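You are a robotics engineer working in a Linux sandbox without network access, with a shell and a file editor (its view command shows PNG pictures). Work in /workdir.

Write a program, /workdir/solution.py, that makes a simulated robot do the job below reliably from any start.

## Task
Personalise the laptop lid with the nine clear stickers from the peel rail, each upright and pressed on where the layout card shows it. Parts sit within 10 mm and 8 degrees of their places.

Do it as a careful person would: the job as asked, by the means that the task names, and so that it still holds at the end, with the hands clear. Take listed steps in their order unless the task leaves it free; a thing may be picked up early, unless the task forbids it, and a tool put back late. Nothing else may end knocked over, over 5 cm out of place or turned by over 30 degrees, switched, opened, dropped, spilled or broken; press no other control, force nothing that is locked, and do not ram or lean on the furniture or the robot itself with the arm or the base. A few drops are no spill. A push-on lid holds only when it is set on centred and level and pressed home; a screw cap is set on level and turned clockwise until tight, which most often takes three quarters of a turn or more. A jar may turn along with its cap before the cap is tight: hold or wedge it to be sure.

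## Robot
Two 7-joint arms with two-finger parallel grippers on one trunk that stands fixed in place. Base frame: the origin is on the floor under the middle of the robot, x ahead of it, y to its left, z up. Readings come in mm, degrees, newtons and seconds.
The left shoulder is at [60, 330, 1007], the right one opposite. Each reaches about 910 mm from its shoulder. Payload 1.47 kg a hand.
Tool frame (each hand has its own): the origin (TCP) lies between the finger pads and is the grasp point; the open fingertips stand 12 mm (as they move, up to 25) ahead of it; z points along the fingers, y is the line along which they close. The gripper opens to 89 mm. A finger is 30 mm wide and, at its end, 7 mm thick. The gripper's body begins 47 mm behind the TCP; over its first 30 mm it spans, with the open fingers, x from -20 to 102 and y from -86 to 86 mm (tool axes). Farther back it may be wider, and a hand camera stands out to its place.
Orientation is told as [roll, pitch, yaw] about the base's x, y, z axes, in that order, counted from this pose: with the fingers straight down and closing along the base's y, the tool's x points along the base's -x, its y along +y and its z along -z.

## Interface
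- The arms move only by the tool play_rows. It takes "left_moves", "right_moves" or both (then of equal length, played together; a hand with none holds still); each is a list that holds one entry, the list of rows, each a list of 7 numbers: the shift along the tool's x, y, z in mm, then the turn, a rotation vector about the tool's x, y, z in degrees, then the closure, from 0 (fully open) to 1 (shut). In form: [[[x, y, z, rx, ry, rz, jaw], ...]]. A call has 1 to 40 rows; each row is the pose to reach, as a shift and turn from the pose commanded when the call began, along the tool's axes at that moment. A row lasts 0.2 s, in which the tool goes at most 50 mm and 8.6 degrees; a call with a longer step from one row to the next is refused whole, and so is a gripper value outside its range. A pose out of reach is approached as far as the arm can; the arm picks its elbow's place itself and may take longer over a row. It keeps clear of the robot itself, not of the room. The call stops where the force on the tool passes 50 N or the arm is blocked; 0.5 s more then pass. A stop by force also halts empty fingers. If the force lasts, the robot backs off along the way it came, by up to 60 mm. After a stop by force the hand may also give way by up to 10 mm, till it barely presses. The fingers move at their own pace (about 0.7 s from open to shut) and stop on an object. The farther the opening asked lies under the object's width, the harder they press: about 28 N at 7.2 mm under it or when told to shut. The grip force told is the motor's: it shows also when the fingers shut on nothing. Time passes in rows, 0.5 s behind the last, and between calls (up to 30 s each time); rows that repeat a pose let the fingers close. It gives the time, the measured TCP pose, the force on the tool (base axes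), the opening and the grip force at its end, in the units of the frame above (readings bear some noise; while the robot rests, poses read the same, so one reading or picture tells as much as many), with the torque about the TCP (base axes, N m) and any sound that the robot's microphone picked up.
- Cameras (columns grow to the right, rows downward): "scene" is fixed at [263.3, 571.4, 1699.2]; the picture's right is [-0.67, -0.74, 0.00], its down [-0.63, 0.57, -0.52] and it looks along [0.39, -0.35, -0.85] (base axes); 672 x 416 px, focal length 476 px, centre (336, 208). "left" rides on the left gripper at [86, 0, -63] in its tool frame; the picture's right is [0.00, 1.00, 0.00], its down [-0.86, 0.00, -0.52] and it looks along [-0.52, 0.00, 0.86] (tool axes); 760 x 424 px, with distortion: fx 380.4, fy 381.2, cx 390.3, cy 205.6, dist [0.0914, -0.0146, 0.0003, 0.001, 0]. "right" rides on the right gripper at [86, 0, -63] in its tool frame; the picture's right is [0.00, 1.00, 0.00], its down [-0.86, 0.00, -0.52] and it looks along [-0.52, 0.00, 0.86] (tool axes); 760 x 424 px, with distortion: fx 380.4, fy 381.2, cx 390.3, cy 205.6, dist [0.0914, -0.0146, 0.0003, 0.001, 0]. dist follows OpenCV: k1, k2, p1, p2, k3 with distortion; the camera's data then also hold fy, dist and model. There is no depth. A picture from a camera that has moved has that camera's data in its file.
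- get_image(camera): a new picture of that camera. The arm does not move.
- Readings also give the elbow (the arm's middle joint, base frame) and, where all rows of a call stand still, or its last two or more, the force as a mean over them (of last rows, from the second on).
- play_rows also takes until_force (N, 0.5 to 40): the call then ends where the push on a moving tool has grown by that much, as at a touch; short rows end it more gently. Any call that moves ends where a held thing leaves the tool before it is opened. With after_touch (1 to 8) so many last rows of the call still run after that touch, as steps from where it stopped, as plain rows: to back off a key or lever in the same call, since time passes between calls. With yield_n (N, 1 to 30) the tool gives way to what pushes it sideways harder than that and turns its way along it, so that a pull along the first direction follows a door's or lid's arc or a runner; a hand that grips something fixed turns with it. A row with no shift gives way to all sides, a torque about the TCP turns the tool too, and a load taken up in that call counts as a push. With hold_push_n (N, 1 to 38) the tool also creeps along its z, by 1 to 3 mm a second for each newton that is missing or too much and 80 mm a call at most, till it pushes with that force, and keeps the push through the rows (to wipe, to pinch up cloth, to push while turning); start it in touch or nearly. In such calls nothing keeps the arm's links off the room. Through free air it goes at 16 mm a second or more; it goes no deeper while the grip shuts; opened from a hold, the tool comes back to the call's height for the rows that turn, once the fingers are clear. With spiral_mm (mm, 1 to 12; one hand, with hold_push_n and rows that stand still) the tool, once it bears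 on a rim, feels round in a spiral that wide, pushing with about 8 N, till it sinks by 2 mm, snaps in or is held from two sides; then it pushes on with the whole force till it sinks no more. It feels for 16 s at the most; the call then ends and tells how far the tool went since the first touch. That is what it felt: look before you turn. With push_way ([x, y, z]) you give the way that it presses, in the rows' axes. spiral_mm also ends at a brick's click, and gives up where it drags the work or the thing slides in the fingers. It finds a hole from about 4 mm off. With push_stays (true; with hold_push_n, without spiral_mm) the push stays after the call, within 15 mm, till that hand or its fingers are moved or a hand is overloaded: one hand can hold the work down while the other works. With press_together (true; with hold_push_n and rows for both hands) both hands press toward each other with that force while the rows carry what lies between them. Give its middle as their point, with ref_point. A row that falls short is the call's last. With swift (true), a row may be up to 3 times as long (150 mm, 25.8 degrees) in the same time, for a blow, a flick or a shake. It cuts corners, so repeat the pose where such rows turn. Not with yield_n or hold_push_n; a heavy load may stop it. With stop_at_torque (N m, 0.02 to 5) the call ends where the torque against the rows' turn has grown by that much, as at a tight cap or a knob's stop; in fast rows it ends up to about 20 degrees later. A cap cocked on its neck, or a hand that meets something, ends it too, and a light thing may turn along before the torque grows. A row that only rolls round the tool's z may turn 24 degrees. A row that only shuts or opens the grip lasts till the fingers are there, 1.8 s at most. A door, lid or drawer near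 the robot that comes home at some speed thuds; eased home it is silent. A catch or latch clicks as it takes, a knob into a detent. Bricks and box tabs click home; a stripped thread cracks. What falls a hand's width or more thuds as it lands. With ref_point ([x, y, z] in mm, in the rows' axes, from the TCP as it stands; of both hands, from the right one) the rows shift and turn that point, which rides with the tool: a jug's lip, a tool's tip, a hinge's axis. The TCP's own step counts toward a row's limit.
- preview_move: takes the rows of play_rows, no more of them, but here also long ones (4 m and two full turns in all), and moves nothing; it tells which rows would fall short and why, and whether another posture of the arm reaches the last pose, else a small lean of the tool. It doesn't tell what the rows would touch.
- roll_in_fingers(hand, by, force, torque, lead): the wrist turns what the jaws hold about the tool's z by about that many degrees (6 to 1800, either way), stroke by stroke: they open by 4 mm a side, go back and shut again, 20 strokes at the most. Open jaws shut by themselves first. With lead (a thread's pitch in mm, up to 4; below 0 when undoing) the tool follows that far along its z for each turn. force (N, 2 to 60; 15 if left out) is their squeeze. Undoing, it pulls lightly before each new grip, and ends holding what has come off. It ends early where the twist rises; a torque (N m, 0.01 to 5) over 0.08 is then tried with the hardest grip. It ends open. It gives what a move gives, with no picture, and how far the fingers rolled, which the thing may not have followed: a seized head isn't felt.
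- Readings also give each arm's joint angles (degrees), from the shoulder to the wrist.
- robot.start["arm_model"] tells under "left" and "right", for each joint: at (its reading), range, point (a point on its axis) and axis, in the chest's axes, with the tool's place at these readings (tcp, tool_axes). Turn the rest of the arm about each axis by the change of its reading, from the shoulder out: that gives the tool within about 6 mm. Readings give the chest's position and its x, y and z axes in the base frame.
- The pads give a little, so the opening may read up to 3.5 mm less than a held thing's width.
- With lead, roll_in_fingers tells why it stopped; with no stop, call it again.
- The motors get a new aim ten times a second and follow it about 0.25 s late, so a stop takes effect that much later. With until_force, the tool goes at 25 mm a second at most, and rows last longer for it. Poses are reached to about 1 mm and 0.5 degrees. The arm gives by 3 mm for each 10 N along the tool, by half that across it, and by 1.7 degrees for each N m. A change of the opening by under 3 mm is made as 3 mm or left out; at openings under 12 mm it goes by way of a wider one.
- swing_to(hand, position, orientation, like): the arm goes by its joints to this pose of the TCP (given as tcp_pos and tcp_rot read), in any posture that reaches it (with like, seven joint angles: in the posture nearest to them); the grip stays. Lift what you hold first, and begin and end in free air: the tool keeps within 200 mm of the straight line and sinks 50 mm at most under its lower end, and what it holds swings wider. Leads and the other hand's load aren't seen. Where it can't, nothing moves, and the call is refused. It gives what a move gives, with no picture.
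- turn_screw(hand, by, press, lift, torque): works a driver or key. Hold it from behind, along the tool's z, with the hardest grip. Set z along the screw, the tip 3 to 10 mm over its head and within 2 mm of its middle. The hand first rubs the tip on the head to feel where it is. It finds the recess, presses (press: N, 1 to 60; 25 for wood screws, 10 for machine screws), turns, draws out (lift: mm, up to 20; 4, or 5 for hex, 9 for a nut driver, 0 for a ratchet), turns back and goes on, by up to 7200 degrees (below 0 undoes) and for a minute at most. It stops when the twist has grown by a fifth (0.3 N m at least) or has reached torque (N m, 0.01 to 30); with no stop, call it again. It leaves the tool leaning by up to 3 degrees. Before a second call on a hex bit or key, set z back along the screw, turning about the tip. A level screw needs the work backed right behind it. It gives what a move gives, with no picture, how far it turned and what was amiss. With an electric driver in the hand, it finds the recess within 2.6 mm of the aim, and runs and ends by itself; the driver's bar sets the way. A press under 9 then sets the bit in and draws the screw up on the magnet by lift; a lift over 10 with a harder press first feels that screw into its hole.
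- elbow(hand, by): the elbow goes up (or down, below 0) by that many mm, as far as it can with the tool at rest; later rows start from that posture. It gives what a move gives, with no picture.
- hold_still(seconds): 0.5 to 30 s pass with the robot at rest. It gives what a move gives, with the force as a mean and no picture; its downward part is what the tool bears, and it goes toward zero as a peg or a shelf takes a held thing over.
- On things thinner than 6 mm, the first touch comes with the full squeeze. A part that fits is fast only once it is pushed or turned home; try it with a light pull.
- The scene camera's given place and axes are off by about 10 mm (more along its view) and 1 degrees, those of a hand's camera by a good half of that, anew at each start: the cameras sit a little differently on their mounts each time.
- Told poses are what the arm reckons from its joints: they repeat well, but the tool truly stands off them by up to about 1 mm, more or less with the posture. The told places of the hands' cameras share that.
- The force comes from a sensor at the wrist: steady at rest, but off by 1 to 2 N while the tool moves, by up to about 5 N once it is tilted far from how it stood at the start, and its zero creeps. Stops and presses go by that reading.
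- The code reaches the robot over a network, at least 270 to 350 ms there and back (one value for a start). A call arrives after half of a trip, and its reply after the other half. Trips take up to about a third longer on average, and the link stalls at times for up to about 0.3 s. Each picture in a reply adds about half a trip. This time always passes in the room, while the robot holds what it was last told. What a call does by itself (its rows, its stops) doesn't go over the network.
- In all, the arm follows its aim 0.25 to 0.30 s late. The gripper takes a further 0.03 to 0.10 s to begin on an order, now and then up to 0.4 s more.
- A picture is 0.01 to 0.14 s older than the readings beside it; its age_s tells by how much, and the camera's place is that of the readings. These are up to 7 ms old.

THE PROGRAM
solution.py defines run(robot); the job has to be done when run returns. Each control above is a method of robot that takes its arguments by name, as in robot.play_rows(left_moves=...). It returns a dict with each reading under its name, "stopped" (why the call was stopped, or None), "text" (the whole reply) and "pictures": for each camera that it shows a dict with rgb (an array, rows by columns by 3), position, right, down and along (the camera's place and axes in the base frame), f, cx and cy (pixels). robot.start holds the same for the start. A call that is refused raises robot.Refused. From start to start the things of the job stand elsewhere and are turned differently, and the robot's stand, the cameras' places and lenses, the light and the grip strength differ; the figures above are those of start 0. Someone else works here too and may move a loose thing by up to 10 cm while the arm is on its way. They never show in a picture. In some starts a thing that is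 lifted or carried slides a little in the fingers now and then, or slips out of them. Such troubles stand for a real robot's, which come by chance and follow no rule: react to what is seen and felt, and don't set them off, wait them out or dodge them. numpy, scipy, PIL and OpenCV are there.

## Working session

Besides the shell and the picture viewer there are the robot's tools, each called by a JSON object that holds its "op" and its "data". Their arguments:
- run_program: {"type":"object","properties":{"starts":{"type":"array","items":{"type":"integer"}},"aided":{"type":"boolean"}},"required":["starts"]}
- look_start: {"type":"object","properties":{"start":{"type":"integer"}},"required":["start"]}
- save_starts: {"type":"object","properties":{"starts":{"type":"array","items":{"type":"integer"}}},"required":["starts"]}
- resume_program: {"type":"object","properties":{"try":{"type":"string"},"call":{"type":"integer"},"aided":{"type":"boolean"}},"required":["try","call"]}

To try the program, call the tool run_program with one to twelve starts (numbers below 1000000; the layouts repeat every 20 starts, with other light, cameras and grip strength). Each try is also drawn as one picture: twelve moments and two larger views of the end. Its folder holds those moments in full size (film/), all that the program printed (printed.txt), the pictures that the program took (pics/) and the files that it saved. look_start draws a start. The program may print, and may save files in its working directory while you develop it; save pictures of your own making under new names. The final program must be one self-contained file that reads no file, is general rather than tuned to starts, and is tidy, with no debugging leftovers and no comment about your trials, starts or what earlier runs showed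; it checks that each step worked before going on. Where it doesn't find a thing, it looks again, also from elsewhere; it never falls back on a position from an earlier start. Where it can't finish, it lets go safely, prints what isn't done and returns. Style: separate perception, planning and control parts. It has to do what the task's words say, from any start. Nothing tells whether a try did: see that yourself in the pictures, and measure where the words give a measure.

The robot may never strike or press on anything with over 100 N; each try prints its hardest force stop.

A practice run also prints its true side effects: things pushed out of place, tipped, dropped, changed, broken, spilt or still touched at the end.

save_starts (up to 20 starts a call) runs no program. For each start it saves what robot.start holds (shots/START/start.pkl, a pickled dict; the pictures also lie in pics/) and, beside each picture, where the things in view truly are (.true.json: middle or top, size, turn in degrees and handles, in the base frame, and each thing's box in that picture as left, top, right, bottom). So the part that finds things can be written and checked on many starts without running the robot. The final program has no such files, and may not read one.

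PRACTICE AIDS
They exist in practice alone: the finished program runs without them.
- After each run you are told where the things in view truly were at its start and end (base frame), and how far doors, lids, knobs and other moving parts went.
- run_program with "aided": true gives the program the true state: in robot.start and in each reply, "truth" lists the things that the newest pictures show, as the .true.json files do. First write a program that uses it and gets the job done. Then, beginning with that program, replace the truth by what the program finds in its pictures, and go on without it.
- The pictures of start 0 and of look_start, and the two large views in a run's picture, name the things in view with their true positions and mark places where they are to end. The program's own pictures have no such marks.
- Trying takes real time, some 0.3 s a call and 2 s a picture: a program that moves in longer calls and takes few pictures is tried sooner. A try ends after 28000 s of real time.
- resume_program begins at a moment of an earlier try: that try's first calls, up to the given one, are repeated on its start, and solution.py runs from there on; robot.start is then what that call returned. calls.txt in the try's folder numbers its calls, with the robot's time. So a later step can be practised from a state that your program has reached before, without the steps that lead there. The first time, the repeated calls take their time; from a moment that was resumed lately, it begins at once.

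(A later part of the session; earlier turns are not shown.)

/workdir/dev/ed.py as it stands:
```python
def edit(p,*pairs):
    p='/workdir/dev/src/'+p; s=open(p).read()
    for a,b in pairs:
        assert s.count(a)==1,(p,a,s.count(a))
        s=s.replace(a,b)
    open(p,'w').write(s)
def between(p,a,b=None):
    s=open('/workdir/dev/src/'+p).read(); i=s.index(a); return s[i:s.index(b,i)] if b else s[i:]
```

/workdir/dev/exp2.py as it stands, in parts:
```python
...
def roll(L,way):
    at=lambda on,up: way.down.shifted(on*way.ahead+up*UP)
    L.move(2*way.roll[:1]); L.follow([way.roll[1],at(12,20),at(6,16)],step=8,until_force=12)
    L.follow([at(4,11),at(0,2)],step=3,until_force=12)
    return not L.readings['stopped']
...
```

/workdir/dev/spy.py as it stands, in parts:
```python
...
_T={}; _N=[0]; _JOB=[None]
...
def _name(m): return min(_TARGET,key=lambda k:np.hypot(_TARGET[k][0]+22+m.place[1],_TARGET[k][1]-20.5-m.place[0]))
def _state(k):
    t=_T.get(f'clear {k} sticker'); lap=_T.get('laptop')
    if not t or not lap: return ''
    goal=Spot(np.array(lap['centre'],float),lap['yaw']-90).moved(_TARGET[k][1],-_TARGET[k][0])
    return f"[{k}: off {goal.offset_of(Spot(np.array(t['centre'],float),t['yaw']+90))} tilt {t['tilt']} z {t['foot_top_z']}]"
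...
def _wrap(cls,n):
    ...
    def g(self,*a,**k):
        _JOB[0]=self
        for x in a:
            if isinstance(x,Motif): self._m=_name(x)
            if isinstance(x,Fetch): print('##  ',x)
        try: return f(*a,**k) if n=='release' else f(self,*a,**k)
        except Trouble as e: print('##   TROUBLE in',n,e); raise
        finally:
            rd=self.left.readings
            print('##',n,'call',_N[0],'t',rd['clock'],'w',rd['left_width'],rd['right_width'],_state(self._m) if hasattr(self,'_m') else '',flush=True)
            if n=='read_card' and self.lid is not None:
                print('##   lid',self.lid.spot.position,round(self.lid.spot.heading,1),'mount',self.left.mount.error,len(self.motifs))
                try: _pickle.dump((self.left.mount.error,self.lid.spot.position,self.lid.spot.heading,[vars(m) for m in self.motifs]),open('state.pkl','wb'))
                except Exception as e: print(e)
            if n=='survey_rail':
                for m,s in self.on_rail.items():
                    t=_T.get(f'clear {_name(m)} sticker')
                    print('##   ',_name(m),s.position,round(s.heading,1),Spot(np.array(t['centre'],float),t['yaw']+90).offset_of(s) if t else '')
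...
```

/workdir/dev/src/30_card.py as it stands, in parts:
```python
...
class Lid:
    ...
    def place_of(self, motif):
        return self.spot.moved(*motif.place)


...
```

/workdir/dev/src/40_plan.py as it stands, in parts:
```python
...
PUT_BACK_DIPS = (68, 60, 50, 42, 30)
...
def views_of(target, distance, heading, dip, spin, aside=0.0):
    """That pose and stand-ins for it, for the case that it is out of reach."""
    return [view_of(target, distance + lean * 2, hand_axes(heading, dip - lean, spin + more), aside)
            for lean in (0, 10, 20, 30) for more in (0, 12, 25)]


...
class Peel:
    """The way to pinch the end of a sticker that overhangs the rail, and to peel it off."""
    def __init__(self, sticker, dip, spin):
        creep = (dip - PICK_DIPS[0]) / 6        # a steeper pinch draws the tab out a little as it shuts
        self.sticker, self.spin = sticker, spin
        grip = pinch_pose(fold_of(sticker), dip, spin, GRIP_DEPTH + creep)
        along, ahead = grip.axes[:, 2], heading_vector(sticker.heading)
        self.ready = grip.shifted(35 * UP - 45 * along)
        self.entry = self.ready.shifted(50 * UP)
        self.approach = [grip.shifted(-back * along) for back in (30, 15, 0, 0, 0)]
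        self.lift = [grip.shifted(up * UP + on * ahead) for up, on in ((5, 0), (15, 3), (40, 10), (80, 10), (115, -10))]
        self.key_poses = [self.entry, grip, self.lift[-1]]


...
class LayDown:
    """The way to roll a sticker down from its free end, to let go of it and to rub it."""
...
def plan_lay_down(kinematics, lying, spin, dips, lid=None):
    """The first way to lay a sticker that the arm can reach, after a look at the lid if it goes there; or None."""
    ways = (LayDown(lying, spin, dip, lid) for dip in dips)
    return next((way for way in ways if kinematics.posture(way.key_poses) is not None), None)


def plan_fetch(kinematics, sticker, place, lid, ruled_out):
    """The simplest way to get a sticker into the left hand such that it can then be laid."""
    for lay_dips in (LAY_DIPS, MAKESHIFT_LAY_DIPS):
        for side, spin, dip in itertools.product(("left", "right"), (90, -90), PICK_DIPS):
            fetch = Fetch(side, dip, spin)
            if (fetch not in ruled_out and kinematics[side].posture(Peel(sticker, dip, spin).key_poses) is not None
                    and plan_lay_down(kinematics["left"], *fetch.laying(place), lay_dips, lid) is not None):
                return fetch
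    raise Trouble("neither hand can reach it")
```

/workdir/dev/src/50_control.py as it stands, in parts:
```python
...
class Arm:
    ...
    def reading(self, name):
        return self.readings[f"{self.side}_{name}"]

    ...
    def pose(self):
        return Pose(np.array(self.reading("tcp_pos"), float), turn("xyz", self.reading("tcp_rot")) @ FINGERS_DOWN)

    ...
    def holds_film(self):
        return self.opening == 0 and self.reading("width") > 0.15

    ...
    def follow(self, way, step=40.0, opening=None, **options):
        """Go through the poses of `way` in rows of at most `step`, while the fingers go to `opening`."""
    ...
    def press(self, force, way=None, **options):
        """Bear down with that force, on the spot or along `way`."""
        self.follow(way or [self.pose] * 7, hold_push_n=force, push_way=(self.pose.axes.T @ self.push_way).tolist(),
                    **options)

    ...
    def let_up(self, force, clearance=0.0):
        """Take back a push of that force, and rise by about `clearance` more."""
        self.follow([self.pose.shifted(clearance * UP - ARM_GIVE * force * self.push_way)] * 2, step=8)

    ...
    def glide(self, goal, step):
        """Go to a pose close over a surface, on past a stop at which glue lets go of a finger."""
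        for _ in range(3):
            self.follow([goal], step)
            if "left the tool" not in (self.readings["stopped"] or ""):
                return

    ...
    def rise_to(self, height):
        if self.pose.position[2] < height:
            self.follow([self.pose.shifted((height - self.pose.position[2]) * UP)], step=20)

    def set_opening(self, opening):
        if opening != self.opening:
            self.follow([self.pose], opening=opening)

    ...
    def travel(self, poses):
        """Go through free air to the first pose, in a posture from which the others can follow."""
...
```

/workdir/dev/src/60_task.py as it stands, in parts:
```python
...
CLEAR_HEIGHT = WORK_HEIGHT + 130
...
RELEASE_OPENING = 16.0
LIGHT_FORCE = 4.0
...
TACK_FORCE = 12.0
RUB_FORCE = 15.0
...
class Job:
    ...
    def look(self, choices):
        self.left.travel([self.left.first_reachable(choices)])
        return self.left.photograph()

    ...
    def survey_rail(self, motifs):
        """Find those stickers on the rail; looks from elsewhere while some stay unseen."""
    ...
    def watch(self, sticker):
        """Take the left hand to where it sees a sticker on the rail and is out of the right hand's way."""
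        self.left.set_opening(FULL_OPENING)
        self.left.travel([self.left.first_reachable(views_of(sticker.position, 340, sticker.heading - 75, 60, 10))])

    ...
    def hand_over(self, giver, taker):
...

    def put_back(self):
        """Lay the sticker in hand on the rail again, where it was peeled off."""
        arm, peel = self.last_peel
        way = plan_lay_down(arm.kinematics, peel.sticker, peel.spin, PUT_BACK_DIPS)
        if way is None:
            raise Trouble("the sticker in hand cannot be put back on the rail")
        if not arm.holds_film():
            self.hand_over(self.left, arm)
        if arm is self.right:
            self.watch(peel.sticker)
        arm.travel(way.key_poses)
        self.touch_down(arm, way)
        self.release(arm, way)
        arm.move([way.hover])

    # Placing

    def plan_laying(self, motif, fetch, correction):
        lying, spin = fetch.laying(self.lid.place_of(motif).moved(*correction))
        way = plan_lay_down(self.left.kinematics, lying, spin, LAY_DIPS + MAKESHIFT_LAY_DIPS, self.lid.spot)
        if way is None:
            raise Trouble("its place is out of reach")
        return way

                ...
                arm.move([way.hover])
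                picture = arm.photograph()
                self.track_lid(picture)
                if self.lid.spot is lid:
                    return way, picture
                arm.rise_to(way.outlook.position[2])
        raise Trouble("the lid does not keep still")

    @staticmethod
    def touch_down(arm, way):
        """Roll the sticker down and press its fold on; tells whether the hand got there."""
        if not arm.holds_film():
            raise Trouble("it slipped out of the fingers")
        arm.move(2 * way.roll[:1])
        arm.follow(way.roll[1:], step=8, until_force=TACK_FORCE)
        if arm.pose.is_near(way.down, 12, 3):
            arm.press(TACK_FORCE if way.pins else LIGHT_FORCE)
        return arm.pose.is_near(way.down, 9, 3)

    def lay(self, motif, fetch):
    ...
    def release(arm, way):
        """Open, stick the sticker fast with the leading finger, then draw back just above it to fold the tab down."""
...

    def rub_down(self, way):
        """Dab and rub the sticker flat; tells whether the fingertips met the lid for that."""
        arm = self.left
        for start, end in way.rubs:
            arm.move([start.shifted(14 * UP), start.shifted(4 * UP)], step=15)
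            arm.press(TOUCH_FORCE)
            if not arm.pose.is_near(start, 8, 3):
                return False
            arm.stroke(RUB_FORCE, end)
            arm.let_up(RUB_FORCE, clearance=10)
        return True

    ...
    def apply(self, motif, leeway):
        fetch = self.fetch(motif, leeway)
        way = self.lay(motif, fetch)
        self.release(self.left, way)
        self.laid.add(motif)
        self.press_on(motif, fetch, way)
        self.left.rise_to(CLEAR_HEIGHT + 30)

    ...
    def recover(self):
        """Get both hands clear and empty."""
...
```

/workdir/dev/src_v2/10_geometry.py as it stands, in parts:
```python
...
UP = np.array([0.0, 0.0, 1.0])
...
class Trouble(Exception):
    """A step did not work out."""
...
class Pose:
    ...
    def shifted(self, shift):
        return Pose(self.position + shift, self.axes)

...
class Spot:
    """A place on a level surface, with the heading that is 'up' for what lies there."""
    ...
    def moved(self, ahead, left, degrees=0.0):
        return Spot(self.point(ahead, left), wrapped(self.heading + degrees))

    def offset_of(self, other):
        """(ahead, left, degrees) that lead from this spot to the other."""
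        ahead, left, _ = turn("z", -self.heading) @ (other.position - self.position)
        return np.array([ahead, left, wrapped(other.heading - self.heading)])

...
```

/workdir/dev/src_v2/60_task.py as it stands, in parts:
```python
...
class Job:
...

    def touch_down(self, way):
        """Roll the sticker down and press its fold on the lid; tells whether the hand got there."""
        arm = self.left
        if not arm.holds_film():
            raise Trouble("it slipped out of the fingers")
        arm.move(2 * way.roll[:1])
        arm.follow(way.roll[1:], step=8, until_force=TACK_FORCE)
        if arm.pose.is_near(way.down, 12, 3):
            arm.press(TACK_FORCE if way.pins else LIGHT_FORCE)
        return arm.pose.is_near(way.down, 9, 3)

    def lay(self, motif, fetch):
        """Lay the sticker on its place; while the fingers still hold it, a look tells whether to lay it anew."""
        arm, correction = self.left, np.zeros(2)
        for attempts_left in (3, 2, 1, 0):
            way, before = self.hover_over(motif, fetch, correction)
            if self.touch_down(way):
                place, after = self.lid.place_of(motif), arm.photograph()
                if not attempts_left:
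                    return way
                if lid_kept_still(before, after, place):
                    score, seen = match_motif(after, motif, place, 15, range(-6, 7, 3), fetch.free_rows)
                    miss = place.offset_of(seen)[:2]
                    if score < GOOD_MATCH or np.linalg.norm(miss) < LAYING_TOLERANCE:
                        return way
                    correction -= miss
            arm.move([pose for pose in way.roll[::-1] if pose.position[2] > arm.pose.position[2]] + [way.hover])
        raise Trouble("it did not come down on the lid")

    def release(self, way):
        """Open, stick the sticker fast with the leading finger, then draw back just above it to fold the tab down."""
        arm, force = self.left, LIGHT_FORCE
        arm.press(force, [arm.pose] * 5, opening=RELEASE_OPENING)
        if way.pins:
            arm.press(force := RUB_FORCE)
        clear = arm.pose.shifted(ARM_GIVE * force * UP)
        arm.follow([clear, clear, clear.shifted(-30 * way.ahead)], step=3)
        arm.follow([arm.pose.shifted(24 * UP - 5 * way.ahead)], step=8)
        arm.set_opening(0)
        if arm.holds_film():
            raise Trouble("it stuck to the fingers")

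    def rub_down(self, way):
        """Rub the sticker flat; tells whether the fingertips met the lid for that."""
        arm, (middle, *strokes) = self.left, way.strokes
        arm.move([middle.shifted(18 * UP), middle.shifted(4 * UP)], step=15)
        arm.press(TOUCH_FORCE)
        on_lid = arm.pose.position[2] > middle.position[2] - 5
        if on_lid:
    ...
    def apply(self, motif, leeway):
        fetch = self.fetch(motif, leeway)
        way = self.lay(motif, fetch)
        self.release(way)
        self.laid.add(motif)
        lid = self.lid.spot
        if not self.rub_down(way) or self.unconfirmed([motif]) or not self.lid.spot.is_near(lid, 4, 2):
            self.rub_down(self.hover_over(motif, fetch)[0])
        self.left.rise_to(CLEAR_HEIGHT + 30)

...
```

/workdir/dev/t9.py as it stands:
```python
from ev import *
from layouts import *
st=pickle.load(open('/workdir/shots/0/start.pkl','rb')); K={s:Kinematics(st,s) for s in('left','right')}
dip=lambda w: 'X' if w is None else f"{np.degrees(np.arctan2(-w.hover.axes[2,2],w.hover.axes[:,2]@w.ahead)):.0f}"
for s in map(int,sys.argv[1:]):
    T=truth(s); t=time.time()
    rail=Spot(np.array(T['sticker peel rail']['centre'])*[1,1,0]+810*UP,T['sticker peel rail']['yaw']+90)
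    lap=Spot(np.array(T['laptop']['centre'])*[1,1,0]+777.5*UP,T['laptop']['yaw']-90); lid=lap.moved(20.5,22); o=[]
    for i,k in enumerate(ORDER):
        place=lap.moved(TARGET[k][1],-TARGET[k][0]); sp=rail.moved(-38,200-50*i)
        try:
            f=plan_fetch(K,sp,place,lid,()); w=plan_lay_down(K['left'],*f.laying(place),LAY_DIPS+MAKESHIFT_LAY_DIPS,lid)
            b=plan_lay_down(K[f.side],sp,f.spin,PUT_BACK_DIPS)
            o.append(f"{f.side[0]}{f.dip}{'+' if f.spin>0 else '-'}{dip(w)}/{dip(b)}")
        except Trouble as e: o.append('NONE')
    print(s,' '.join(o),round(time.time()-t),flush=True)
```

```bash
cd /workdir/runs; for r in 022_start8 029_start112 048_start319 056_start329; do echo == $r; grep -B4 -A3 'put_back' $r/printed.txt | cut -c1-170; done; tail -n +60 062_start333/calls.txt | head -20 | cut -c1-200; sed -n 40,48p 062_start333/calls.txt | cut -c1-150
```

```text
== 022_start8
Setback with the sticker for +127 mm across and +53 mm up from the lid's print: the left hand did not reach its pose.
##   REFUSED call 390 swing_to left [ 50.  -5.   3. 142. -93.  44.  39.] it found no way there; nothing moved
##   REFUSED call 391 swing_to left [ 29.  32.   3.  81. -47.  70. -21.] it found no way there; nothing moved
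##   REFUSED call 392 swing_to left [ 19.  51.   3.  51. -24.  83. -51.] it found no way there; nothing moved
##   TROUBLE in put_back a move of the left arm was refused (it found no way there; nothing moved)
## put_back call 392 t 867.4 w 0.4 38.0 [sun: off [22.8 -0.1  0. ] tilt 94 z [829.0, 881.0]]
Cannot go on: a move of the left arm was refused (it found no way there; nothing moved).
## search_lid call 395 t 872.0 w 0.4 38.0 [sun: off [-72.2  72.9   0. ] tilt 86 z [971.0, 1023.0]]
##   see lies_in_place mountain -0.0 [ 17.8  11.6 -12. ]
== 029_start112
##   STOP call 42 play_rows stopped in row 6 (left hand): the held thing left the tool; the commanded pose is now the measured one [] clock: 108.0 left_tcp_pos: [515.9, -
##   TROUBLE in peel the left hand did not reach its pose
## peel call 42 t 108.0 w 0.4 88.8 [letter i: off [ -19.  -708.5  -12. ] tilt 30 z [875.0, 901.0]]
Setback with the sticker for -70 mm across and -98 mm up from the lid's print: the left hand did not reach its pose.
## put_back call 47 t 118.3 w 38.0 88.8 [letter i: off [ -24.  -706.5  -12. ] tilt 2 z [809.0, 811.0]]
##   see peel letter i 0.98 [2.7 1.6 0. ]
## peel call 53 t 128.0 w 0.4 88.8 [letter i: off [ -37.  -703.5  -13. ] tilt 43 z [899.0, 935.0]]
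##   Fetch(side='left', dip=42, spin=90)
== 048_start319
##   REFUSED call 76 swing_to right [  42.   18.    7.  114.  -87.   49. -148.] it found no way there; nothing moved
##   REFUSED call 79 swing_to right [  43.   19.    7.  113.  -86.   50. -149.] it found no way there; nothing moved
##   REFUSED call 79 swing_to right [  42.   18.    7.  114.  -87.   49. -148.] it found no way there; nothing moved
##   REFUSED call 82 swing_to right [  43.   19.    7.  113.  -86.   50. -149.] it found no way there; nothing moved
##   TROUBLE in put_back the right hand did not reach its pose
## put_back call 86 t 205.0 w 38.6 0.4 [sun: off [-175.2 -183.1   -8. ] tilt 32 z [905.0, 933.0]]
Cannot go on: the right hand did not reach its pose.
Not done: no sticker was put on.
## END [fir: off [-150.4 -581.4   -9. ] tilt 0 z [810.0, 810.0]]
== 056_start329
## search_lid call 148 t 340.6 w 0.5 37.9 [letter d: off [ 223.8 -252.   -57. ] tilt 79 z [923.0, 975.0]]
##   TROUBLE in lay the lid was not found again
## lay call 148 t 340.6 w 0.5 37.9 [letter d: off [ 223.8 -252.   -57. ] tilt 79 z [923.0, 975.0]]
Setback with the sticker for -26 mm across and -95 mm up from the lid's print: the lid was not found again.
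## put_back call 152 t 353.0 w 37.9 37.9 [letter d: off [ -63.1 -394.2  -68. ] tilt 31 z [882.0, 909.0]]
## survey_rail call 185 t 424.8 w 88.8 37.9 [letter d: off [-332.8 -469.2  139. ] tilt 0 z [0.0, 1.0]]
##    letter e [ 535.6 -254.4  809.4] -9.7 [0.5 0.6 0.3]
##    mountain [ 518.9 -352.6  809.4] -9.7 [0.8 0.5 0.3]
--
## search_lid call 200 t 457.6 w 0.5 37.9 [letter e: off [ 226.3 -207.4  -57. ] tilt 80 z [924.0, 976.0]]
##   TROUBLE in lay the lid was not found again
## lay call 200 t 457.6 w 0.5 37.9 [letter e: off [ 226.3 -207.4  -57. ] tilt 80 z [924.0, 976.0]]
Setback with the sticker for +17 mm across and -95 mm up from the lid's print: the lid was not found again.
## put_back call 204 t 469.8 w 37.9 37.9 [letter e: off [-135.4 -364.8  -80. ] tilt 180 z [740.0, 741.0]]
## survey_rail call 237 t 551.8 w 88.8 37.9 [letter e: off [-136.2 -365.3  -80. ] tilt 180 z [740.0, 741.0]]
##    mountain [ 518.9 -352.2  809.8] -9.7 [0.7 1.  0.3]
##    fir [ 543.5 -204.5  809.8] -9.7 [-0.6  0.4  0.3]
--
## search_lid call 252 t 585.3 w 0.5 37.9 [letter n: off [223.2 -81.7 -57. ] tilt 80 z [924.0, 975.0]]
##   TROUBLE in lay the lid was not found again
## lay call 252 t 585.3 w 0.5 37.9 [letter n: off [223.2 -81.7 -57. ] tilt 80 z [924.0, 975.0]]
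Setback with the sticker for +144 mm across and -95 mm up from the lid's print: the lid was not found again.
## put_back call 256 t 598.1 w 37.9 37.9 [letter n: off [  41.3 -216.5  -66. ] tilt 5 z [807.0, 811.0]]
## survey_rail call 289 t 674.9 w 88.8 37.9 [letter n: off [  41.3 -216.5  -66. ] tilt 5 z [807.0, 811.0]]
##    mountain [ 518.5 -352.3  809.7] -9.6 [0.4 0.8 0.4]
##    fir [ 542.9 -204.5  809.7] -9.6 [-0.2  0.5  0.4]
--
## search_lid call 304 t 706.9 w 0.5 37.9 [letter n: off [224.  -81.2 -57. ] tilt 80 z [923.0, 975.0]]
##   TROUBLE in lay the lid was not found again
## lay call 304 t 706.9 w 0.5 37.9 [letter n: off [224.  -81.2 -57. ] tilt 80 z [923.0, 975.0]]
Setback with the sticker for +144 mm across and -95 mm up from the lid's print: the lid was not found again.
## put_back call 308 t 719.3 w 37.9 37.9 [letter n: off [  41.6 -215.2  -66. ] tilt 2 z [809.0, 811.0]]
## survey_rail call 341 t 794.6 w 88.3 37.9 [letter n: off [  41.6 -215.2  -66. ] tilt 2 z [809.0, 811.0]]
##    mountain [ 518.4 -351.6  809.8] -9.8 [0.2 1.5 0.2]
##    fir [ 542.8 -204.2  809.8] -9.8 [-0.4  0.8  0.2]
--
## search_lid call 356 t 827.6 w 0.5 37.9 [letter n: off [222.9 -83.1 -57. ] tilt 80 z [924.0, 975.0]]
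##   TROUBLE in lay the lid was not found again
## lay call 356 t 827.6 w 0.5 37.9 [letter n: off [222.9 -83.1 -57. ] tilt 80 z [924.0, 975.0]]
Setback with the sticker for +144 mm across and -95 mm up from the lid's print: the lid was not found again.
## put_back call 360 t 839.8 w 37.9 37.9 [letter n: off [  15.2 -220.4 -164. ] tilt 2 z [740.0, 742.0]]
## survey_rail call 393 t 914.5 w 88.3 37.9 [letter n: off [  15.2 -220.4 -164. ] tilt 2 z [740.0, 742.0]]
##    mountain [ 518.2 -352.4  809.6] -9.7 [0.1 0.6 0.3]
##    fir [ 542.8 -204.8  809.6] -9.7 [-0.3  0.1  0.3]
--
## search_lid call 408 t 945.7 w 0.5 37.9 [letter o: off [ 224.3 -126.6  -57. ] tilt 80 z [922.0, 974.0]]
##   TROUBLE in lay the lid was not found again
## lay call 408 t 945.7 w 0.5 37.9 [letter o: off [ 224.3 -126.6  -57. ] tilt 80 z [922.0, 974.0]]
Setback with the sticker for +100 mm across and -95 mm up from the lid's print: the lid was not found again.
## put_back call 412 t 957.6 w 37.9 37.9 [letter o: off [-207.4 -321.1 -106. ] tilt 180 z [740.0, 740.0]]
## survey_rail call 435 t 1024.2 w 88.8 37.9 [letter o: off [-207.4 -321.1 -106. ] tilt 180 z [740.0, 740.0]]
##    letter i [840.7 448.5 775.9] 21.9 [-228.8  240.3   92.9]
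##    letter e [839.7 388.9 775.9] 21.9 [110.2 650.6  44.9]
--
## lay call 568 t 1377.3 w 0.5 37.9 [sun: off [ 73.7 -94.7 -50. ] tilt 80 z [918.0, 981.0]]
Setback with the sticker for +132 mm across and +54 mm up from the lid's print: the lid was not found again.
##   REFUSED call 568 swing_to left [ 39.  10.  -1. 121. 147.  13. 118.] it found no way there; nothing moved
##   REFUSED call 569 swing_to left [ 39.  10.  -1. 121. 147.  13. 118.] it found no way there; nothing moved
## put_back call 576 t 1399.0 w 37.9 37.9 [sun: off [-149.3 -259.8  -72. ] tilt 1 z [809.0, 811.0]]
## survey_rail call 595 t 1452.6 w 88.3 37.9 [sun: off [-149.3 -259.8  -72. ] tilt 1 z [809.0, 811.0]]
##    letter i [843.3 450.5 772.3] 21.9 [-229.8  243.3   92.9]
##    letter e [842.4 390.1 772.3] 21.9 [112.2 652.9  44.9]
60 164.9 s play_rows
61 166.3 s play_rows
62 172.5 s swing_to
63 176.8 s swing_to
64 180.4 s swing_to
65 181.9 s play_rows
66 185.5 s play_rows
67 187.8 s play_rows
68 189.8 s play_rows
69 191.0 s play_rows
70 194.1 s play_rows
71 195.5 s play_rows
72 196.8 s play_rows
73 198.2 s play_rows
74 203.6 s swing_to
75 206.8 s swing_to
76 207.2 s get_image
77 211.4 s swing_to
78 211.7 s get_image
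79 219.0 s swing_to
40 112.0 s get_image
41 115.0 s play_rows
42 116.5 s play_rows
43 118.7 s play_rows
44 123.2 s swing_to
45 129.3 s swing_to
46 131.4 s play_rows
47 132.8 s play_rows
48 135.7 s play_rows
```

```bash
cd /workdir/dev && cat ed.py && cat ev.py | head -20 && sed -i 's/^PUT_BACK_DIPS = .*/PUT_BACK_DIPS = (95, 90, 80, 68, 55)/' src/40_plan.py && ./mk2.sh && (python3 t9.py 0 2 4 6 9 > /tmp/a.txt & python3 t9.py 11 13 15 17 19 > /tmp/b.txt; wait; cat /tmp/a.txt /tmp/b.txt); cat layouts.py | head
```

```text
def edit(p,*pairs):
    p='/workdir/dev/src/'+p; s=open(p).read()
    for a,b in pairs:
        assert s.count(a)==1,(p,a,s.count(a))
        s=s.replace(a,b)
    open(p,'w').write(s)
def between(p,a,b=None):
    s=open('/workdir/dev/src/'+p).read(); i=s.index(a); return s[i:s.index(b,i)] if b else s[i:]
import glob,pickle,time,sys
for f in sorted(glob.glob('/workdir/dev/src/*.py')): exec(compile(open(f).read(),f,'exec'))
from show import grid
np.set_printoptions(precision=2,suppress=True,linewidth=180)
def load(run):
    out,T=pickle.load(open(run+'/data.pkl','rb')); m=Mount()
    return {k:Picture(v,m) for k,v in out.items()},T,m
RUNS=sorted(glob.glob('/workdir/runs/016*'))
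0 l30+95/95 r30+95/95 l30+95/95 l30+95/90 l30+95/80 l30+95/80 l30+95/68 l30+95/55 l30+95/X 12
2 l30+95/95 r30+95/95 l30+95/80 l30+95/80 l30+95/68 l30+95/55 l30+95/X r30+95/95 r30+95/95 14
4 l30+95/95 r30+100/95 l30+95/80 l30+95/80 l30+95/68 l30+95/55 l42+95/X r30+95/95 r30+95/95 15
6 l30+95/95 r30+100/95 l30+95/90 l30+95/80 r30+95/95 l30+95/X r30+95/95 r30+95/95 r30+95/95 16
9 l30+95/95 l30+95/95 l30+95/90 l30+95/80 l30+95/80 l30+95/68 l30+95/55 l42+95/X r30+95/95 8
11 l30+95/95 r30+95/95 l30+95/95 l30+95/95 l30+95/90 l30+95/80 l42+95/55 l42+95/X r30+95/95 13
13 l30+95/95 r30+100/95 l30+95/90 l30+95/80 r30+95/95 l30+95/68 l30+95/X l30+92/X r30+95/95 19
15 l30+95/95 r30+100/95 l30+95/90 l30+95/80 r30+95/95 l30+95/68 l30+95/55 l30+92/X r30+95/95 16
17 l30+95/95 r30+95/95 l30+95/95 l30+95/95 l30+95/90 l30+95/80 l30+95/68 l42+95/68 r30+95/95 11
19 l30+95/95 r30+100/95 l30+95/95 l30+95/90 r30+95/95 l30+95/80 l30+95/68 l30+92/55 l30+95/55 15
import json,glob,numpy as np
ORDER=['letter n','sun','letter d','letter r','fir','letter e','letter o','mountain','letter i']
TARGET={'fir':(-135.4,31.4),'sun':(115.9,70.2),'mountain':(115.9,7),'letter r':(-126.8,-79),'letter i':(-84.5,-79),'letter d':(-42,-79),'letter e':(1,-79),'letter o':(84.3,-79),'letter n':(127.5,-79)}
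def truth(s):
    T={}
    for f in glob.glob(f'/workdir/shots/{s}/pics/*.true.json'):
        for t in json.load(open(f))['things']: T[t['name']]=t
    return T
```

```bash
cd /workdir/dev && python3 - <<'E'
from ed import edit,between
edit('60_task.py',(between('60_task.py','    def put_back(self):','    # Placing'),'''    def put_back(self):
        """Lay the sticker in hand on the rail again, where it was peeled off."""
        arm, peel = self.last_peel
        way, key_poses = plan_put_back(arm.kinematics, peel)
        if not arm.holds_film():
            self.hand_over(self.left, arm)
        if arm is self.right:
            self.watch(peel.sticker)
        arm.travel(key_poses)
        arm.follow(2 * way.roll[:1], step=25)
        arm.follow(way.roll[1:] + [way.down] * 2, step=8, until_force=TACK_FORCE)
        arm.follow([arm.pose] * 3, opening=RELEASE_OPENING)
        self.draw_off(arm, way, 0)
        arm.rise_to(CLEAR_HEIGHT)

'''),
(between('60_task.py','    @staticmethod\n    def release(arm, way):','    def rub_down'),'''    def release(self, way):
        """Open the fingers while they bear down lightly."""
        self.left.press(LIGHT_FORCE, [self.left.pose] * 5, opening=RELEASE_OPENING)
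        self.draw_off(self.left, way, LIGHT_FORCE)

    @staticmethod
    def draw_off(arm, way, force):
        """Stick the sticker fast with the leading finger, then draw back just above it to fold the tab down."""
        if way.pins:
            arm.press(force := RUB_FORCE)
        past_tab = arm.pose.shifted(3 * UP - 30 * way.ahead)
        arm.let_up(force)
        arm.glide(past_tab, step=3)
        arm.glide(past_tab.shifted(24 * UP - 5 * way.ahead), step=8)
        arm.set_opening(0)
        if arm.holds_film():
            raise Trouble("it stuck to the fingers")

'''),
('self.release(self.left, way)','self.release(way)'),
('''    @staticmethod
    def touch_down(arm, way):
        """Roll the sticker down and press its fold on; tells whether the hand got there."""
''','''    def touch_down(self, way):
        """Roll the sticker down and press its fold on; tells whether the hand got there."""
        arm = self.left
'''),
('self.touch_down(arm, way)','self.touch_down(way)'))
edit('40_plan.py',('self.sticker, self.spin = sticker, spin','self.sticker, self.dip, self.spin = sticker, dip, spin'),
('def plan_fetch(','''def plan_put_back(kinematics, peel):
    """The steepest way to lay a sticker where it was peeled off, and the poses that lead there."""
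    spot = peel.sticker.moved(5, 0)
    way = plan_lay_down(kinematics, spot, peel.spin, PUT_BACK_DIPS)
    return (way, way.key_poses) if way else (LayDown(spot, peel.spin, peel.dip), peel.key_poses[::-1])


def plan_fetch('''))
E
sed -i "s/try: return f(\*a,\*\*k) if n=='release' else f(self,\*a,\*\*k)/try: return f(self,*a,**k)/" spy.py
cat > e25.py <<'E'

_td=Job.touch_down
def _touch(self,way):
    r=_td(self,way); arm=self.left
    if not r: print('##   TROUBLE touch_down rejected',arm.pose.position-way.down.position,arm.reading('wrist_force'))
    else: print('##   down',arm.pose.position-way.down.position,arm.reading('wrist_force'),'dip',round(float(np.degrees(np.arctan2(-way.down.axes[2,2],way.down.axes[:,2]@way.ahead)))),_state(getattr(self,'_m','x')))
    return r
Job.touch_down=_touch
E
cat > e28.py <<'E'

def _all(self):
    self.survey_rail(self.motifs)
    for m in sorted(self.on_rail,key=lambda m:-self.on_rail[m].position[1]):
        s=self.on_rail[m]; n=f'clear {_name(m)} sticker'
        f=plan_fetch({k:a.kinematics for k,a in self.arms.items()},s,self.lid.place_of(m),self.lid.spot,())
        p=Peel(s,f.dip,f.spin); arm=self.arms[f.side]
        try:
            self.peel(arm,m,p,6)
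            w=plan_put_back(arm.kinematics,p)[0]
            print('## PB',f,round(float(np.degrees(np.arctan2(-w.down.axes[2,2],w.down.axes[:,2]@w.ahead)))))
            self.recover()
        except Trouble as e:
            print('## PB trouble',e); arm.rise_to(900); arm.set_opening(60)
        self.look(views_of(s.position,340,s.heading-45,60,10))
        t=_T[n]; print('## PB result',n,s.offset_of(Spot(np.array(t['centre'],float),t['yaw']+90)),t['tilt'],t['foot_top_z'])
Job.apply_all=_all
E
./mk2.sh spy.py e25.py e28.py
```

```text
(no output)
```

{"op": "run_program", "data": {"starts": [333,304], "aided": true}}

```text
start 333: the program ran to its end; ended at 506 s after 222 calls; force stops 0; side effects: none; picture: runs/063_start333/film.png
truly, at the start (base frame, mm): laptop middle [695.0, 335.0, 753.0], turned 90.0 degrees; clear letter n sticker middle [585.0, 35.0, 810.0], turned -89.0 degrees; clear sun sticker middle [586.0, -15.0, 810.0], turned -89.0 degrees; clear letter d sticker middle [586.0, -65.0, 810.0], turned -89.0 degrees; clear letter r sticker middle [587.0, -114.0, 810.0], turned -89.0 degrees; clear fir sticker middle [587.0, -164.0, 810.0], turned -89.0 degrees; clear letter e sticker middle [588.0, -214.0, 810.0], turned -89.0 degrees; clear letter o sticker middle [588.0, -264.0, 810.0], turned -89.0 degrees; clear mountain sticker middle [589.0, -314.0, 810.0], turned -89.0 degrees; clear letter i sticker middle [589.0, -364.0, 810.0], turned -89.0 degrees; sticker peel rail middle [625.0, -164.0, 775.0], turned -89.0 degrees; laptop lid middle [696.0, 335.0, 772.0], turned to -0.0 degrees (shut 0.0, open 100.0); motorbike sticker middle [716.0, 357.0, 778.0], turned -81.0 degrees
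truly, at the end (base frame, mm): laptop middle [695.0, 335.0, 753.0], turned 90.0 degrees; clear letter n sticker middle [583.0, 36.0, 810.0], turned -90.0 degrees; clear sun sticker middle [590.0, -13.0, 810.0], turned -90.0 degrees; clear letter d sticker middle [594.0, -63.0, 810.0], turned -90.0 degrees; clear letter r sticker middle [584.0, -116.0, 812.0], turned -90.0 degrees; clear fir sticker middle [598.0, -164.0, 810.0], turned -90.0 degrees; clear letter e sticker middle [591.0, -215.0, 810.0], turned -89.0 degrees; clear letter o sticker middle [591.0, -264.0, 810.0], turned -90.0 degrees; clear mountain sticker middle [592.0, -315.0, 810.0], turned -90.0 degrees; clear letter i sticker middle [592.0, -363.0, 810.0], turned -89.0 degrees; sticker peel rail middle [624.0, -164.0, 775.0], turned -90.0 degrees; backing of the explore sticker middle [812.0, -322.0, 740.0], turned -97.0 degrees; clear explore sticker middle [811.0, -331.0, 740.0], turned -97.0 degrees
truly, parts that move: laptop lid turns from 0 (shut) to 100 (open) degrees: -0 at the start, -0 to -0 on the way, -0 at the end; printer tray extension slides from 0 (shut) to 82 (open) mm: 0 at the start, 0 to 0 on the way, 0 at the end; printer paper flap turns from 0 (shut) to 90 (open) degrees: 90 at the start, 90 to 90 on the way, 90 at the end; printer power button slides from 0 (shut) to 2 (open) mm: -0 at the start, -0 to -0 on the way, -0 at the end; printer copy button slides from 0 (shut) to 2 (open) mm: -0 at the start, -0 to -0 on the way, -0 at the end; printer scan button slides from 0 (shut) to 2 (open) mm: -0 at the start, -0 to -0 on the way, -0 at the end; printer test button slides from 0 (shut) to 2 (open) mm: -0 at the start, -0 to -0 on the way, -0 at the end

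start 304: the program ran to its end; ended at 417 s after 181 calls; force stops 0; side effects: cut d on the floor; cut r on the floor; cut n is still touched; cut fir is still touched; picture: runs/063_start304/film.png
truly, at the start (base frame, mm): laptop middle [645.0, 185.0, 753.0], turned 90.0 degrees; clear letter n sticker middle [563.0, -40.0, 810.0], turned -98.0 degrees; clear sun sticker middle [557.0, -90.0, 810.0], turned -98.0 degrees; clear letter d sticker middle [550.0, -140.0, 810.0], turned -98.0 degrees; clear letter r sticker middle [543.0, -189.0, 810.0], turned -98.0 degrees; clear fir sticker middle [537.0, -239.0, 810.0], turned -98.0 degrees; clear letter e sticker middle [530.0, -288.0, 810.0], turned -98.0 degrees; clear letter o sticker middle [524.0, -338.0, 810.0], turned -98.0 degrees; clear mountain sticker middle [517.0, -387.0, 810.0], turned -98.0 degrees; clear letter i sticker middle [510.0, -437.0, 810.0], turned -98.0 degrees; sticker peel rail middle [574.0, -244.0, 775.0], turned -98.0 degrees; laptop lid middle [646.0, 185.0, 772.0], turned to -0.0 degrees (shut 0.0, open 100.0); motorbike sticker middle [666.0, 207.0, 778.0], turned -81.0 degrees; backing of the hello sticker middle [772.0, -310.0, 740.0], turned -77.0 degrees; clear hello sticker middle [774.0, -319.0, 740.0], turned -77.0 degrees
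truly, at the end (base frame, mm): laptop middle [645.0, 185.0, 753.0], turned 90.0 degrees; clear sun sticker middle [563.0, -86.0, 810.0], turned -100.0 degrees; clear fir sticker middle [437.0, -279.0, 970.0], turned 143.0 degrees; clear letter e sticker middle [454.0, -289.0, 940.0], turned 144.0 degrees; clear letter o sticker middle [506.0, -330.0, 810.0], turned -101.0 degrees; clear mountain sticker middle [496.0, -379.0, 810.0], turned -101.0 degrees; clear letter i sticker middle [487.0, -429.0, 810.0], turned -101.0 degrees; sticker peel rail middle [562.0, -239.0, 775.0], turned -101.0 degrees; backing of the explore sticker middle [762.0, -472.0, 740.0], turned -97.0 degrees; clear explore sticker middle [761.0, -481.0, 740.0], turned -97.0 degrees; clear hello sticker middle [774.0, -319.0, 740.0], turned -77.0 degrees; backing of the hello sticker middle [772.0, -310.0, 740.0], turned -77.0 degrees; backing of the grow sticker middle [800.0, -623.0, 740.0], turned -59.0 degrees
truly, parts that move: laptop lid turns from 0 (shut) to 100 (open) degrees: -0 at the start, -0 to -0 on the way, -0 at the end; printer tray extension slides from 0 (shut) to 82 (open) mm: 0 at the start, 0 to 0 on the way, 0 at the end; printer paper flap turns from 0 (shut) to 90 (open) degrees: 90 at the start, 90 to 90 on the way, 90 at the end; printer power button slides from 0 (shut) to 2 (open) mm: -0 at the start, -0 to -0 on the way, -0 at the end; printer copy button slides from 0 (shut) to 2 (open) mm: -0 at the start, -0 to -0 on the way, -0 at the end; printer scan button slides from 0 (shut) to 2 (open) mm: -0 at the start, -0 to -0 on the way, -0 at the end; printer test button slides from 0 (shut) to 2 (open) mm: -0 at the start, -0 to -0 on the way, -0 at the end
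```

```bash
cd /workdir/runs; for r in 063_start333 063_start304; do echo == $r; grep -E 'PB|TROUBLE|STOP|CRASH|put_back' $r/printed.txt | cut -c1-150; done
```

```text
== 063_start333
## PB Fetch(side='left', dip=30, spin=90) 95
## put_back call 52 t 132.2 w 0.0 88.8 [letter n: off [ -33.  -171.5    0. ] tilt 0 z [810.0, 810.0]]
## PB result clear letter n sticker [-2.   1.3 -0.6] 0 [810.0, 810.0]
## PB Fetch(side='right', dip=30, spin=90) 95
## put_back call 76 t 187.5 w 88.8 0.0 [sun: off [-175.2 -232.1    1. ] tilt 0 z [810.0, 810.0]]
## PB result clear sun sticker [5.  2.3 0.4] 0 [810.0, 810.0]
## PB Fetch(side='left', dip=30, spin=90) 90
## put_back call 96 t 230.6 w 0.0 0.0 [letter d: off [ -22. -440.    1.] tilt 0 z [810.0, 810.0]]
## PB result clear letter d sticker [7.8 2.2 0.4] 0 [810.0, 810.0]
## PB Fetch(side='left', dip=30, spin=90) 80
## put_back call 114 t 268.0 w 0.0 0.0 [letter r: off [ -32.  -577.8    0. ] tilt 4 z [810.0, 814.0]]
## PB result clear letter r sticker [-2.7 -0.5 -0.6] 4 [810.0, 814.0]
## PB Fetch(side='right', dip=30, spin=90) 95
##   STOP call 134 play_rows stopped in row 3 (right hand): the held thing left the tool; the commanded pose is now the measured one [] clock: 319.9 l
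## put_back call 138 t 327.3 w 88.8 0.0 [fir: off [-128.4 -634.4    0. ] tilt 0 z [810.0, 810.0]]
## PB result clear fir sticker [11.1  1.5 -0.6] 0 [810.0, 810.0]
## PB Fetch(side='left', dip=30, spin=90) 55
## put_back call 157 t 368.2 w 0.0 0.0 [letter e: off [ -25. -549.    1.] tilt 0 z [810.0, 810.0]]
## PB result clear letter e sticker [3.3 0.5 0.4] 0 [810.0, 810.0]
## PB Fetch(side='left', dip=30, spin=90) 30
## put_back call 175 t 404.6 w 0.0 0.0 [letter o: off [ -24.  -514.7    0. ] tilt 0 z [810.0, 810.0]]
## PB result clear letter o sticker [ 4.2  1.1 -0.6] 0 [810.0, 810.0]
## PB Fetch(side='left', dip=30, spin=90) 30
## put_back call 193 t 442.0 w 0.0 0.0 [mountain: off [-109.  -534.1    0. ] tilt 0 z [810.0, 810.0]]
## PB result clear mountain sticker [ 5.2  0.2 -0.6] 0 [810.0, 810.0]
## PB Fetch(side='right', dip=30, spin=90) 95
## put_back call 215 t 494.1 w 88.8 0.0 [letter i: off [ -24.  -782.5    1. ] tilt 0 z [810.0, 810.0]]
## PB result clear letter i sticker [4.  1.9 0.4] 0 [810.0, 810.0]
== 063_start304
## PB Fetch(side='left', dip=30, spin=90) 95
## put_back call 52 t 131.7 w 0.0 89.0 [letter n: off [  4.  -98.5  -7. ] tilt 0 z [810.0, 810.0]]
## PB result clear letter n sticker [5.8 0.2 0.5] 0 [810.0, 810.0]
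## PB Fetch(side='right', dip=30, spin=90) 95
## put_back call 75 t 189.1 w 89.0 0.0 [sun: off [-149.2 -160.1   -6. ] tilt 0 z [810.0, 810.0]]
## PB result clear sun sticker [8.7 0.2 1.5] 0 [810.0, 810.0]
## PB Fetch(side='left', dip=30, spin=90) 80
## put_back call 94 t 230.8 w 0.0 0.0 [letter d: off [  -9. -367.   -7.] tilt 2 z [810.0, 813.0]]
## PB result clear letter d sticker [5.5 0.4 0.5] 2 [810.0, 813.0]
## PB Fetch(side='left', dip=30, spin=90) 80
## put_back call 112 t 270.2 w 0.0 0.0 [letter r: off [ -16.  -501.8   -7. ] tilt 3 z [810.0, 814.0]]
## PB result clear letter r sticker [ 5.3 -0.1  0.5] 3 [810.0, 814.0]
## PB Fetch(side='left', dip=30, spin=90) 68
##   TROUBLE in put_back it stuck to the fingers
## put_back call 129 t 306.2 w 0.3 0.0 [fir: off [-176.4 -552.4   -7. ] tilt 69 z [805.0, 855.0]]
## PB trouble it stuck to the fingers
## PB result clear fir sticker [ -96.1  124.1 -124.5] 87 [938.0, 1000.0]
## PB Fetch(side='left', dip=30, spin=90) 55
##   STOP call 143 play_rows stopped in row 7 (left hand): the held thing left the tool; the commanded pose is now the measured one ['until_force'] cl
##   TROUBLE in put_back it stuck to the fingers
## put_back call 148 t 343.7 w 0.3 0.0 [letter e: off [ -33. -474.  -18.] tilt 26 z [810.0, 838.0]]
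## PB trouble it stuck to the fingers
## PB result clear letter e sticker [ -76.1  128.6 -117.5] 103 [907.0, 964.0]
##   TROUBLE in peel it no longer lies where it was seen
## PB trouble it no longer lies where it was seen
## PB result clear letter o sticker [-19.4   4.8  -3.5] 0 [810.0, 810.0]
##   TROUBLE in peel it no longer lies where it was seen
## PB trouble it no longer lies where it was seen
## PB result clear mountain sticker [-22.9   5.   -3.5] 0 [810.0, 810.0]
##   TROUBLE in peel it no longer lies where it was seen
## PB trouble it no longer lies where it was seen
## PB result clear letter i sticker [-24.4   4.1  -3.5] 0 [810.0, 810.0]
```

```bash
cd /workdir/dev && python3 - <<'E'
from ed import edit,between
edit('60_task.py',('''        arm.follow([arm.pose] * 3, opening=RELEASE_OPENING)
        self.draw_off(arm, way, 0)
''','''        arm.follow([arm.pose.shifted(3 * way.ahead)] * 3, opening=RELEASE_OPENING)
        arm.press(TACK_FORCE, [arm.pose] * 10)
        self.draw_off(arm, way, TACK_FORCE)
'''),
(between('60_task.py','    def release(self, way):','        past_tab = '),'''    def release(self, way):
        """Open under a light push, and stick the sticker fast with the leading finger if that lands on it."""
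        arm, force = self.left, LIGHT_FORCE
        arm.press(force, [arm.pose] * 5, opening=RELEASE_OPENING)
        if way.pins:
            arm.press(force := RUB_FORCE)
        self.draw_off(arm, way, force)

    @staticmethod
    def draw_off(arm, way, force):
        """Take back a push of that force, and draw the open fingers back just above the sticker to fold its tab down."""
'''))
edit('40_plan.py',('peel.sticker.moved(5, 0)','peel.sticker.moved(3, 0)'))
E
./mk2.sh spy.py e25.py e28.py
```

```text
(no output)
```

{"op": "run_program", "data": {"starts": [304,315], "aided": true}}

```text
start 304: the program ran to its end; ended at 526 s after 228 calls; force stops 0; side effects: none; picture: runs/064_start304/film.png
truly, at the start (base frame, mm): laptop middle [645.0, 185.0, 753.0], turned 90.0 degrees; clear letter n sticker middle [563.0, -40.0, 810.0], turned -98.0 degrees; clear sun sticker middle [557.0, -90.0, 810.0], turned -98.0 degrees; clear letter d sticker middle [550.0, -140.0, 810.0], turned -98.0 degrees; clear letter r sticker middle [543.0, -189.0, 810.0], turned -98.0 degrees; clear fir sticker middle [537.0, -239.0, 810.0], turned -98.0 degrees; clear letter e sticker middle [530.0, -288.0, 810.0], turned -98.0 degrees; clear letter o sticker middle [524.0, -338.0, 810.0], turned -98.0 degrees; clear mountain sticker middle [517.0, -387.0, 810.0], turned -98.0 degrees; clear letter i sticker middle [510.0, -437.0, 810.0], turned -98.0 degrees; sticker peel rail middle [574.0, -244.0, 775.0], turned -98.0 degrees; laptop lid middle [646.0, 185.0, 772.0], turned to -0.0 degrees (shut 0.0, open 100.0); motorbike sticker middle [666.0, 207.0, 778.0], turned -81.0 degrees; backing of the hello sticker middle [772.0, -310.0, 740.0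], turned -77.0 degrees; clear hello sticker middle [774.0, -319.0, 740.0], turned -77.0 degrees
truly, at the end (base frame, mm): laptop middle [645.0, 185.0, 753.0], turned 90.0 degrees; clear letter n sticker middle [562.0, -41.0, 810.0], turned -98.0 degrees; clear sun sticker middle [565.0, -90.0, 810.0], turned -97.0 degrees; clear letter d sticker middle [558.0, -140.0, 810.0], turned -99.0 degrees; clear letter r sticker middle [549.0, -190.0, 810.0], turned -98.0 degrees; clear fir sticker middle [546.0, -240.0, 810.0], turned -98.0 degrees; clear letter e sticker middle [526.0, -287.0, 810.0], turned -97.0 degrees; clear letter o sticker middle [513.0, -287.0, 740.0], turned -8.0 degrees; clear mountain sticker middle [517.0, -386.0, 810.0], turned -97.0 degrees; clear letter i sticker middle [518.0, -436.0, 810.0], turned -96.0 degrees; sticker peel rail middle [573.0, -244.0, 775.0], turned -98.0 degrees
truly, parts that move: laptop lid turns from 0 (shut) to 100 (open) degrees: -0 at the start, -0 to -0 on the way, -0 at the end; printer tray extension slides from 0 (shut) to 82 (open) mm: 0 at the start, 0 to 0 on the way, 0 at the end; printer paper flap turns from 0 (shut) to 90 (open) degrees: 90 at the start, 90 to 90 on the way, 90 at the end; printer power button slides from 0 (shut) to 2 (open) mm: -0 at the start, -0 to -0 on the way, -0 at the end; printer copy button slides from 0 (shut) to 2 (open) mm: -0 at the start, -0 to -0 on the way, -0 at the end; printer scan button slides from 0 (shut) to 2 (open) mm: -0 at the start, -0 to -0 on the way, -0 at the end; printer test button slides from 0 (shut) to 2 (open) mm: -0 at the start, -0 to -0 on the way, -0 at the end; printer stop button slides from 0 (shut) to 2 (open) mm: -0 at the start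, -0 to -0 on the way, -0 at the end

start 315: the program ran to its end; ended at 534 s after 230 calls; force stops 0; side effects: none; picture: runs/064_start315/film.png
truly, at the start (base frame, mm): laptop middle [695.0, 335.0, 753.0], turned 90.0 degrees; clear letter n sticker middle [612.0, 49.0, 810.0], turned -97.0 degrees; clear sun sticker middle [606.0, -1.0, 810.0], turned -97.0 degrees; clear letter d sticker middle [600.0, -51.0, 810.0], turned -97.0 degrees; clear letter r sticker middle [594.0, -100.0, 810.0], turned -97.0 degrees; clear fir sticker middle [587.0, -150.0, 810.0], turned -97.0 degrees; clear letter e sticker middle [581.0, -199.0, 810.0], turned -97.0 degrees; clear letter o sticker middle [575.0, -249.0, 810.0], turned -97.0 degrees; clear mountain sticker middle [569.0, -299.0, 810.0], turned -97.0 degrees; clear letter i sticker middle [563.0, -348.0, 810.0], turned -97.0 degrees; sticker peel rail middle [625.0, -155.0, 775.0], turned -97.0 degrees; laptop lid middle [696.0, 335.0, 772.0], turned to -0.0 degrees (shut 0.0, open 100.0); motorbike sticker middle [716.0, 357.0, 778.0], turned -81.0 degrees; backing of the explore sticker middle [812.0, -322.0, 740.0], turned -97.0 degrees; clear explore sticker middle [811.0, -331.0, 740.0], turned -97.0 degrees; backing of the hello sticker middle [822.0, -160.0, 740.0], turned -77.0 degrees
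truly, at the end (base frame, mm): laptop middle [695.0, 335.0, 753.0], turned 90.0 degrees; clear letter n sticker middle [613.0, 50.0, 810.0], turned -98.0 degrees; clear sun sticker middle [613.0, -1.0, 810.0], turned -97.0 degrees; clear letter d sticker middle [606.0, -51.0, 810.0], turned -97.0 degrees; clear letter r sticker middle [595.0, -100.0, 810.0], turned -97.0 degrees; clear fir sticker middle [600.0, -152.0, 810.0], turned -97.0 degrees; clear letter e sticker middle [578.0, -198.0, 810.0], turned -97.0 degrees; clear letter o sticker middle [566.0, -156.0, 740.0], turned 0.0 degrees; clear mountain sticker middle [570.0, -299.0, 810.0], turned -97.0 degrees; clear letter i sticker middle [571.0, -349.0, 810.0], turned -97.0 degrees; sticker peel rail middle [624.0, -154.0, 775.0], turned -97.0 degrees
truly, parts that move: laptop lid turns from 0 (shut) to 100 (open) degrees: -0 at the start, -0 to -0 on the way, -0 at the end; printer tray extension slides from 0 (shut) to 82 (open) mm: 0 at the start, 0 to 0 on the way, 0 at the end; printer paper flap turns from 0 (shut) to 90 (open) degrees: 90 at the start, 90 to 90 on the way, 90 at the end; printer power button slides from 0 (shut) to 2 (open) mm: -0 at the start, -0 to -0 on the way, -0 at the end; printer copy button slides from 0 (shut) to 2 (open) mm: -0 at the start, -0 to -0 on the way, -0 at the end; printer scan button slides from 0 (shut) to 2 (open) mm: -0 at the start, -0 to -0 on the way, -0 at the end; printer test button slides from 0 (shut) to 2 (open) mm: -0 at the start, -0 to -0 on the way, -0 at the end; printer stop button slides from 0 (shut) to 2 (open) mm: -0 at the start, -0 to -0 on the way, -0 at the end
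```

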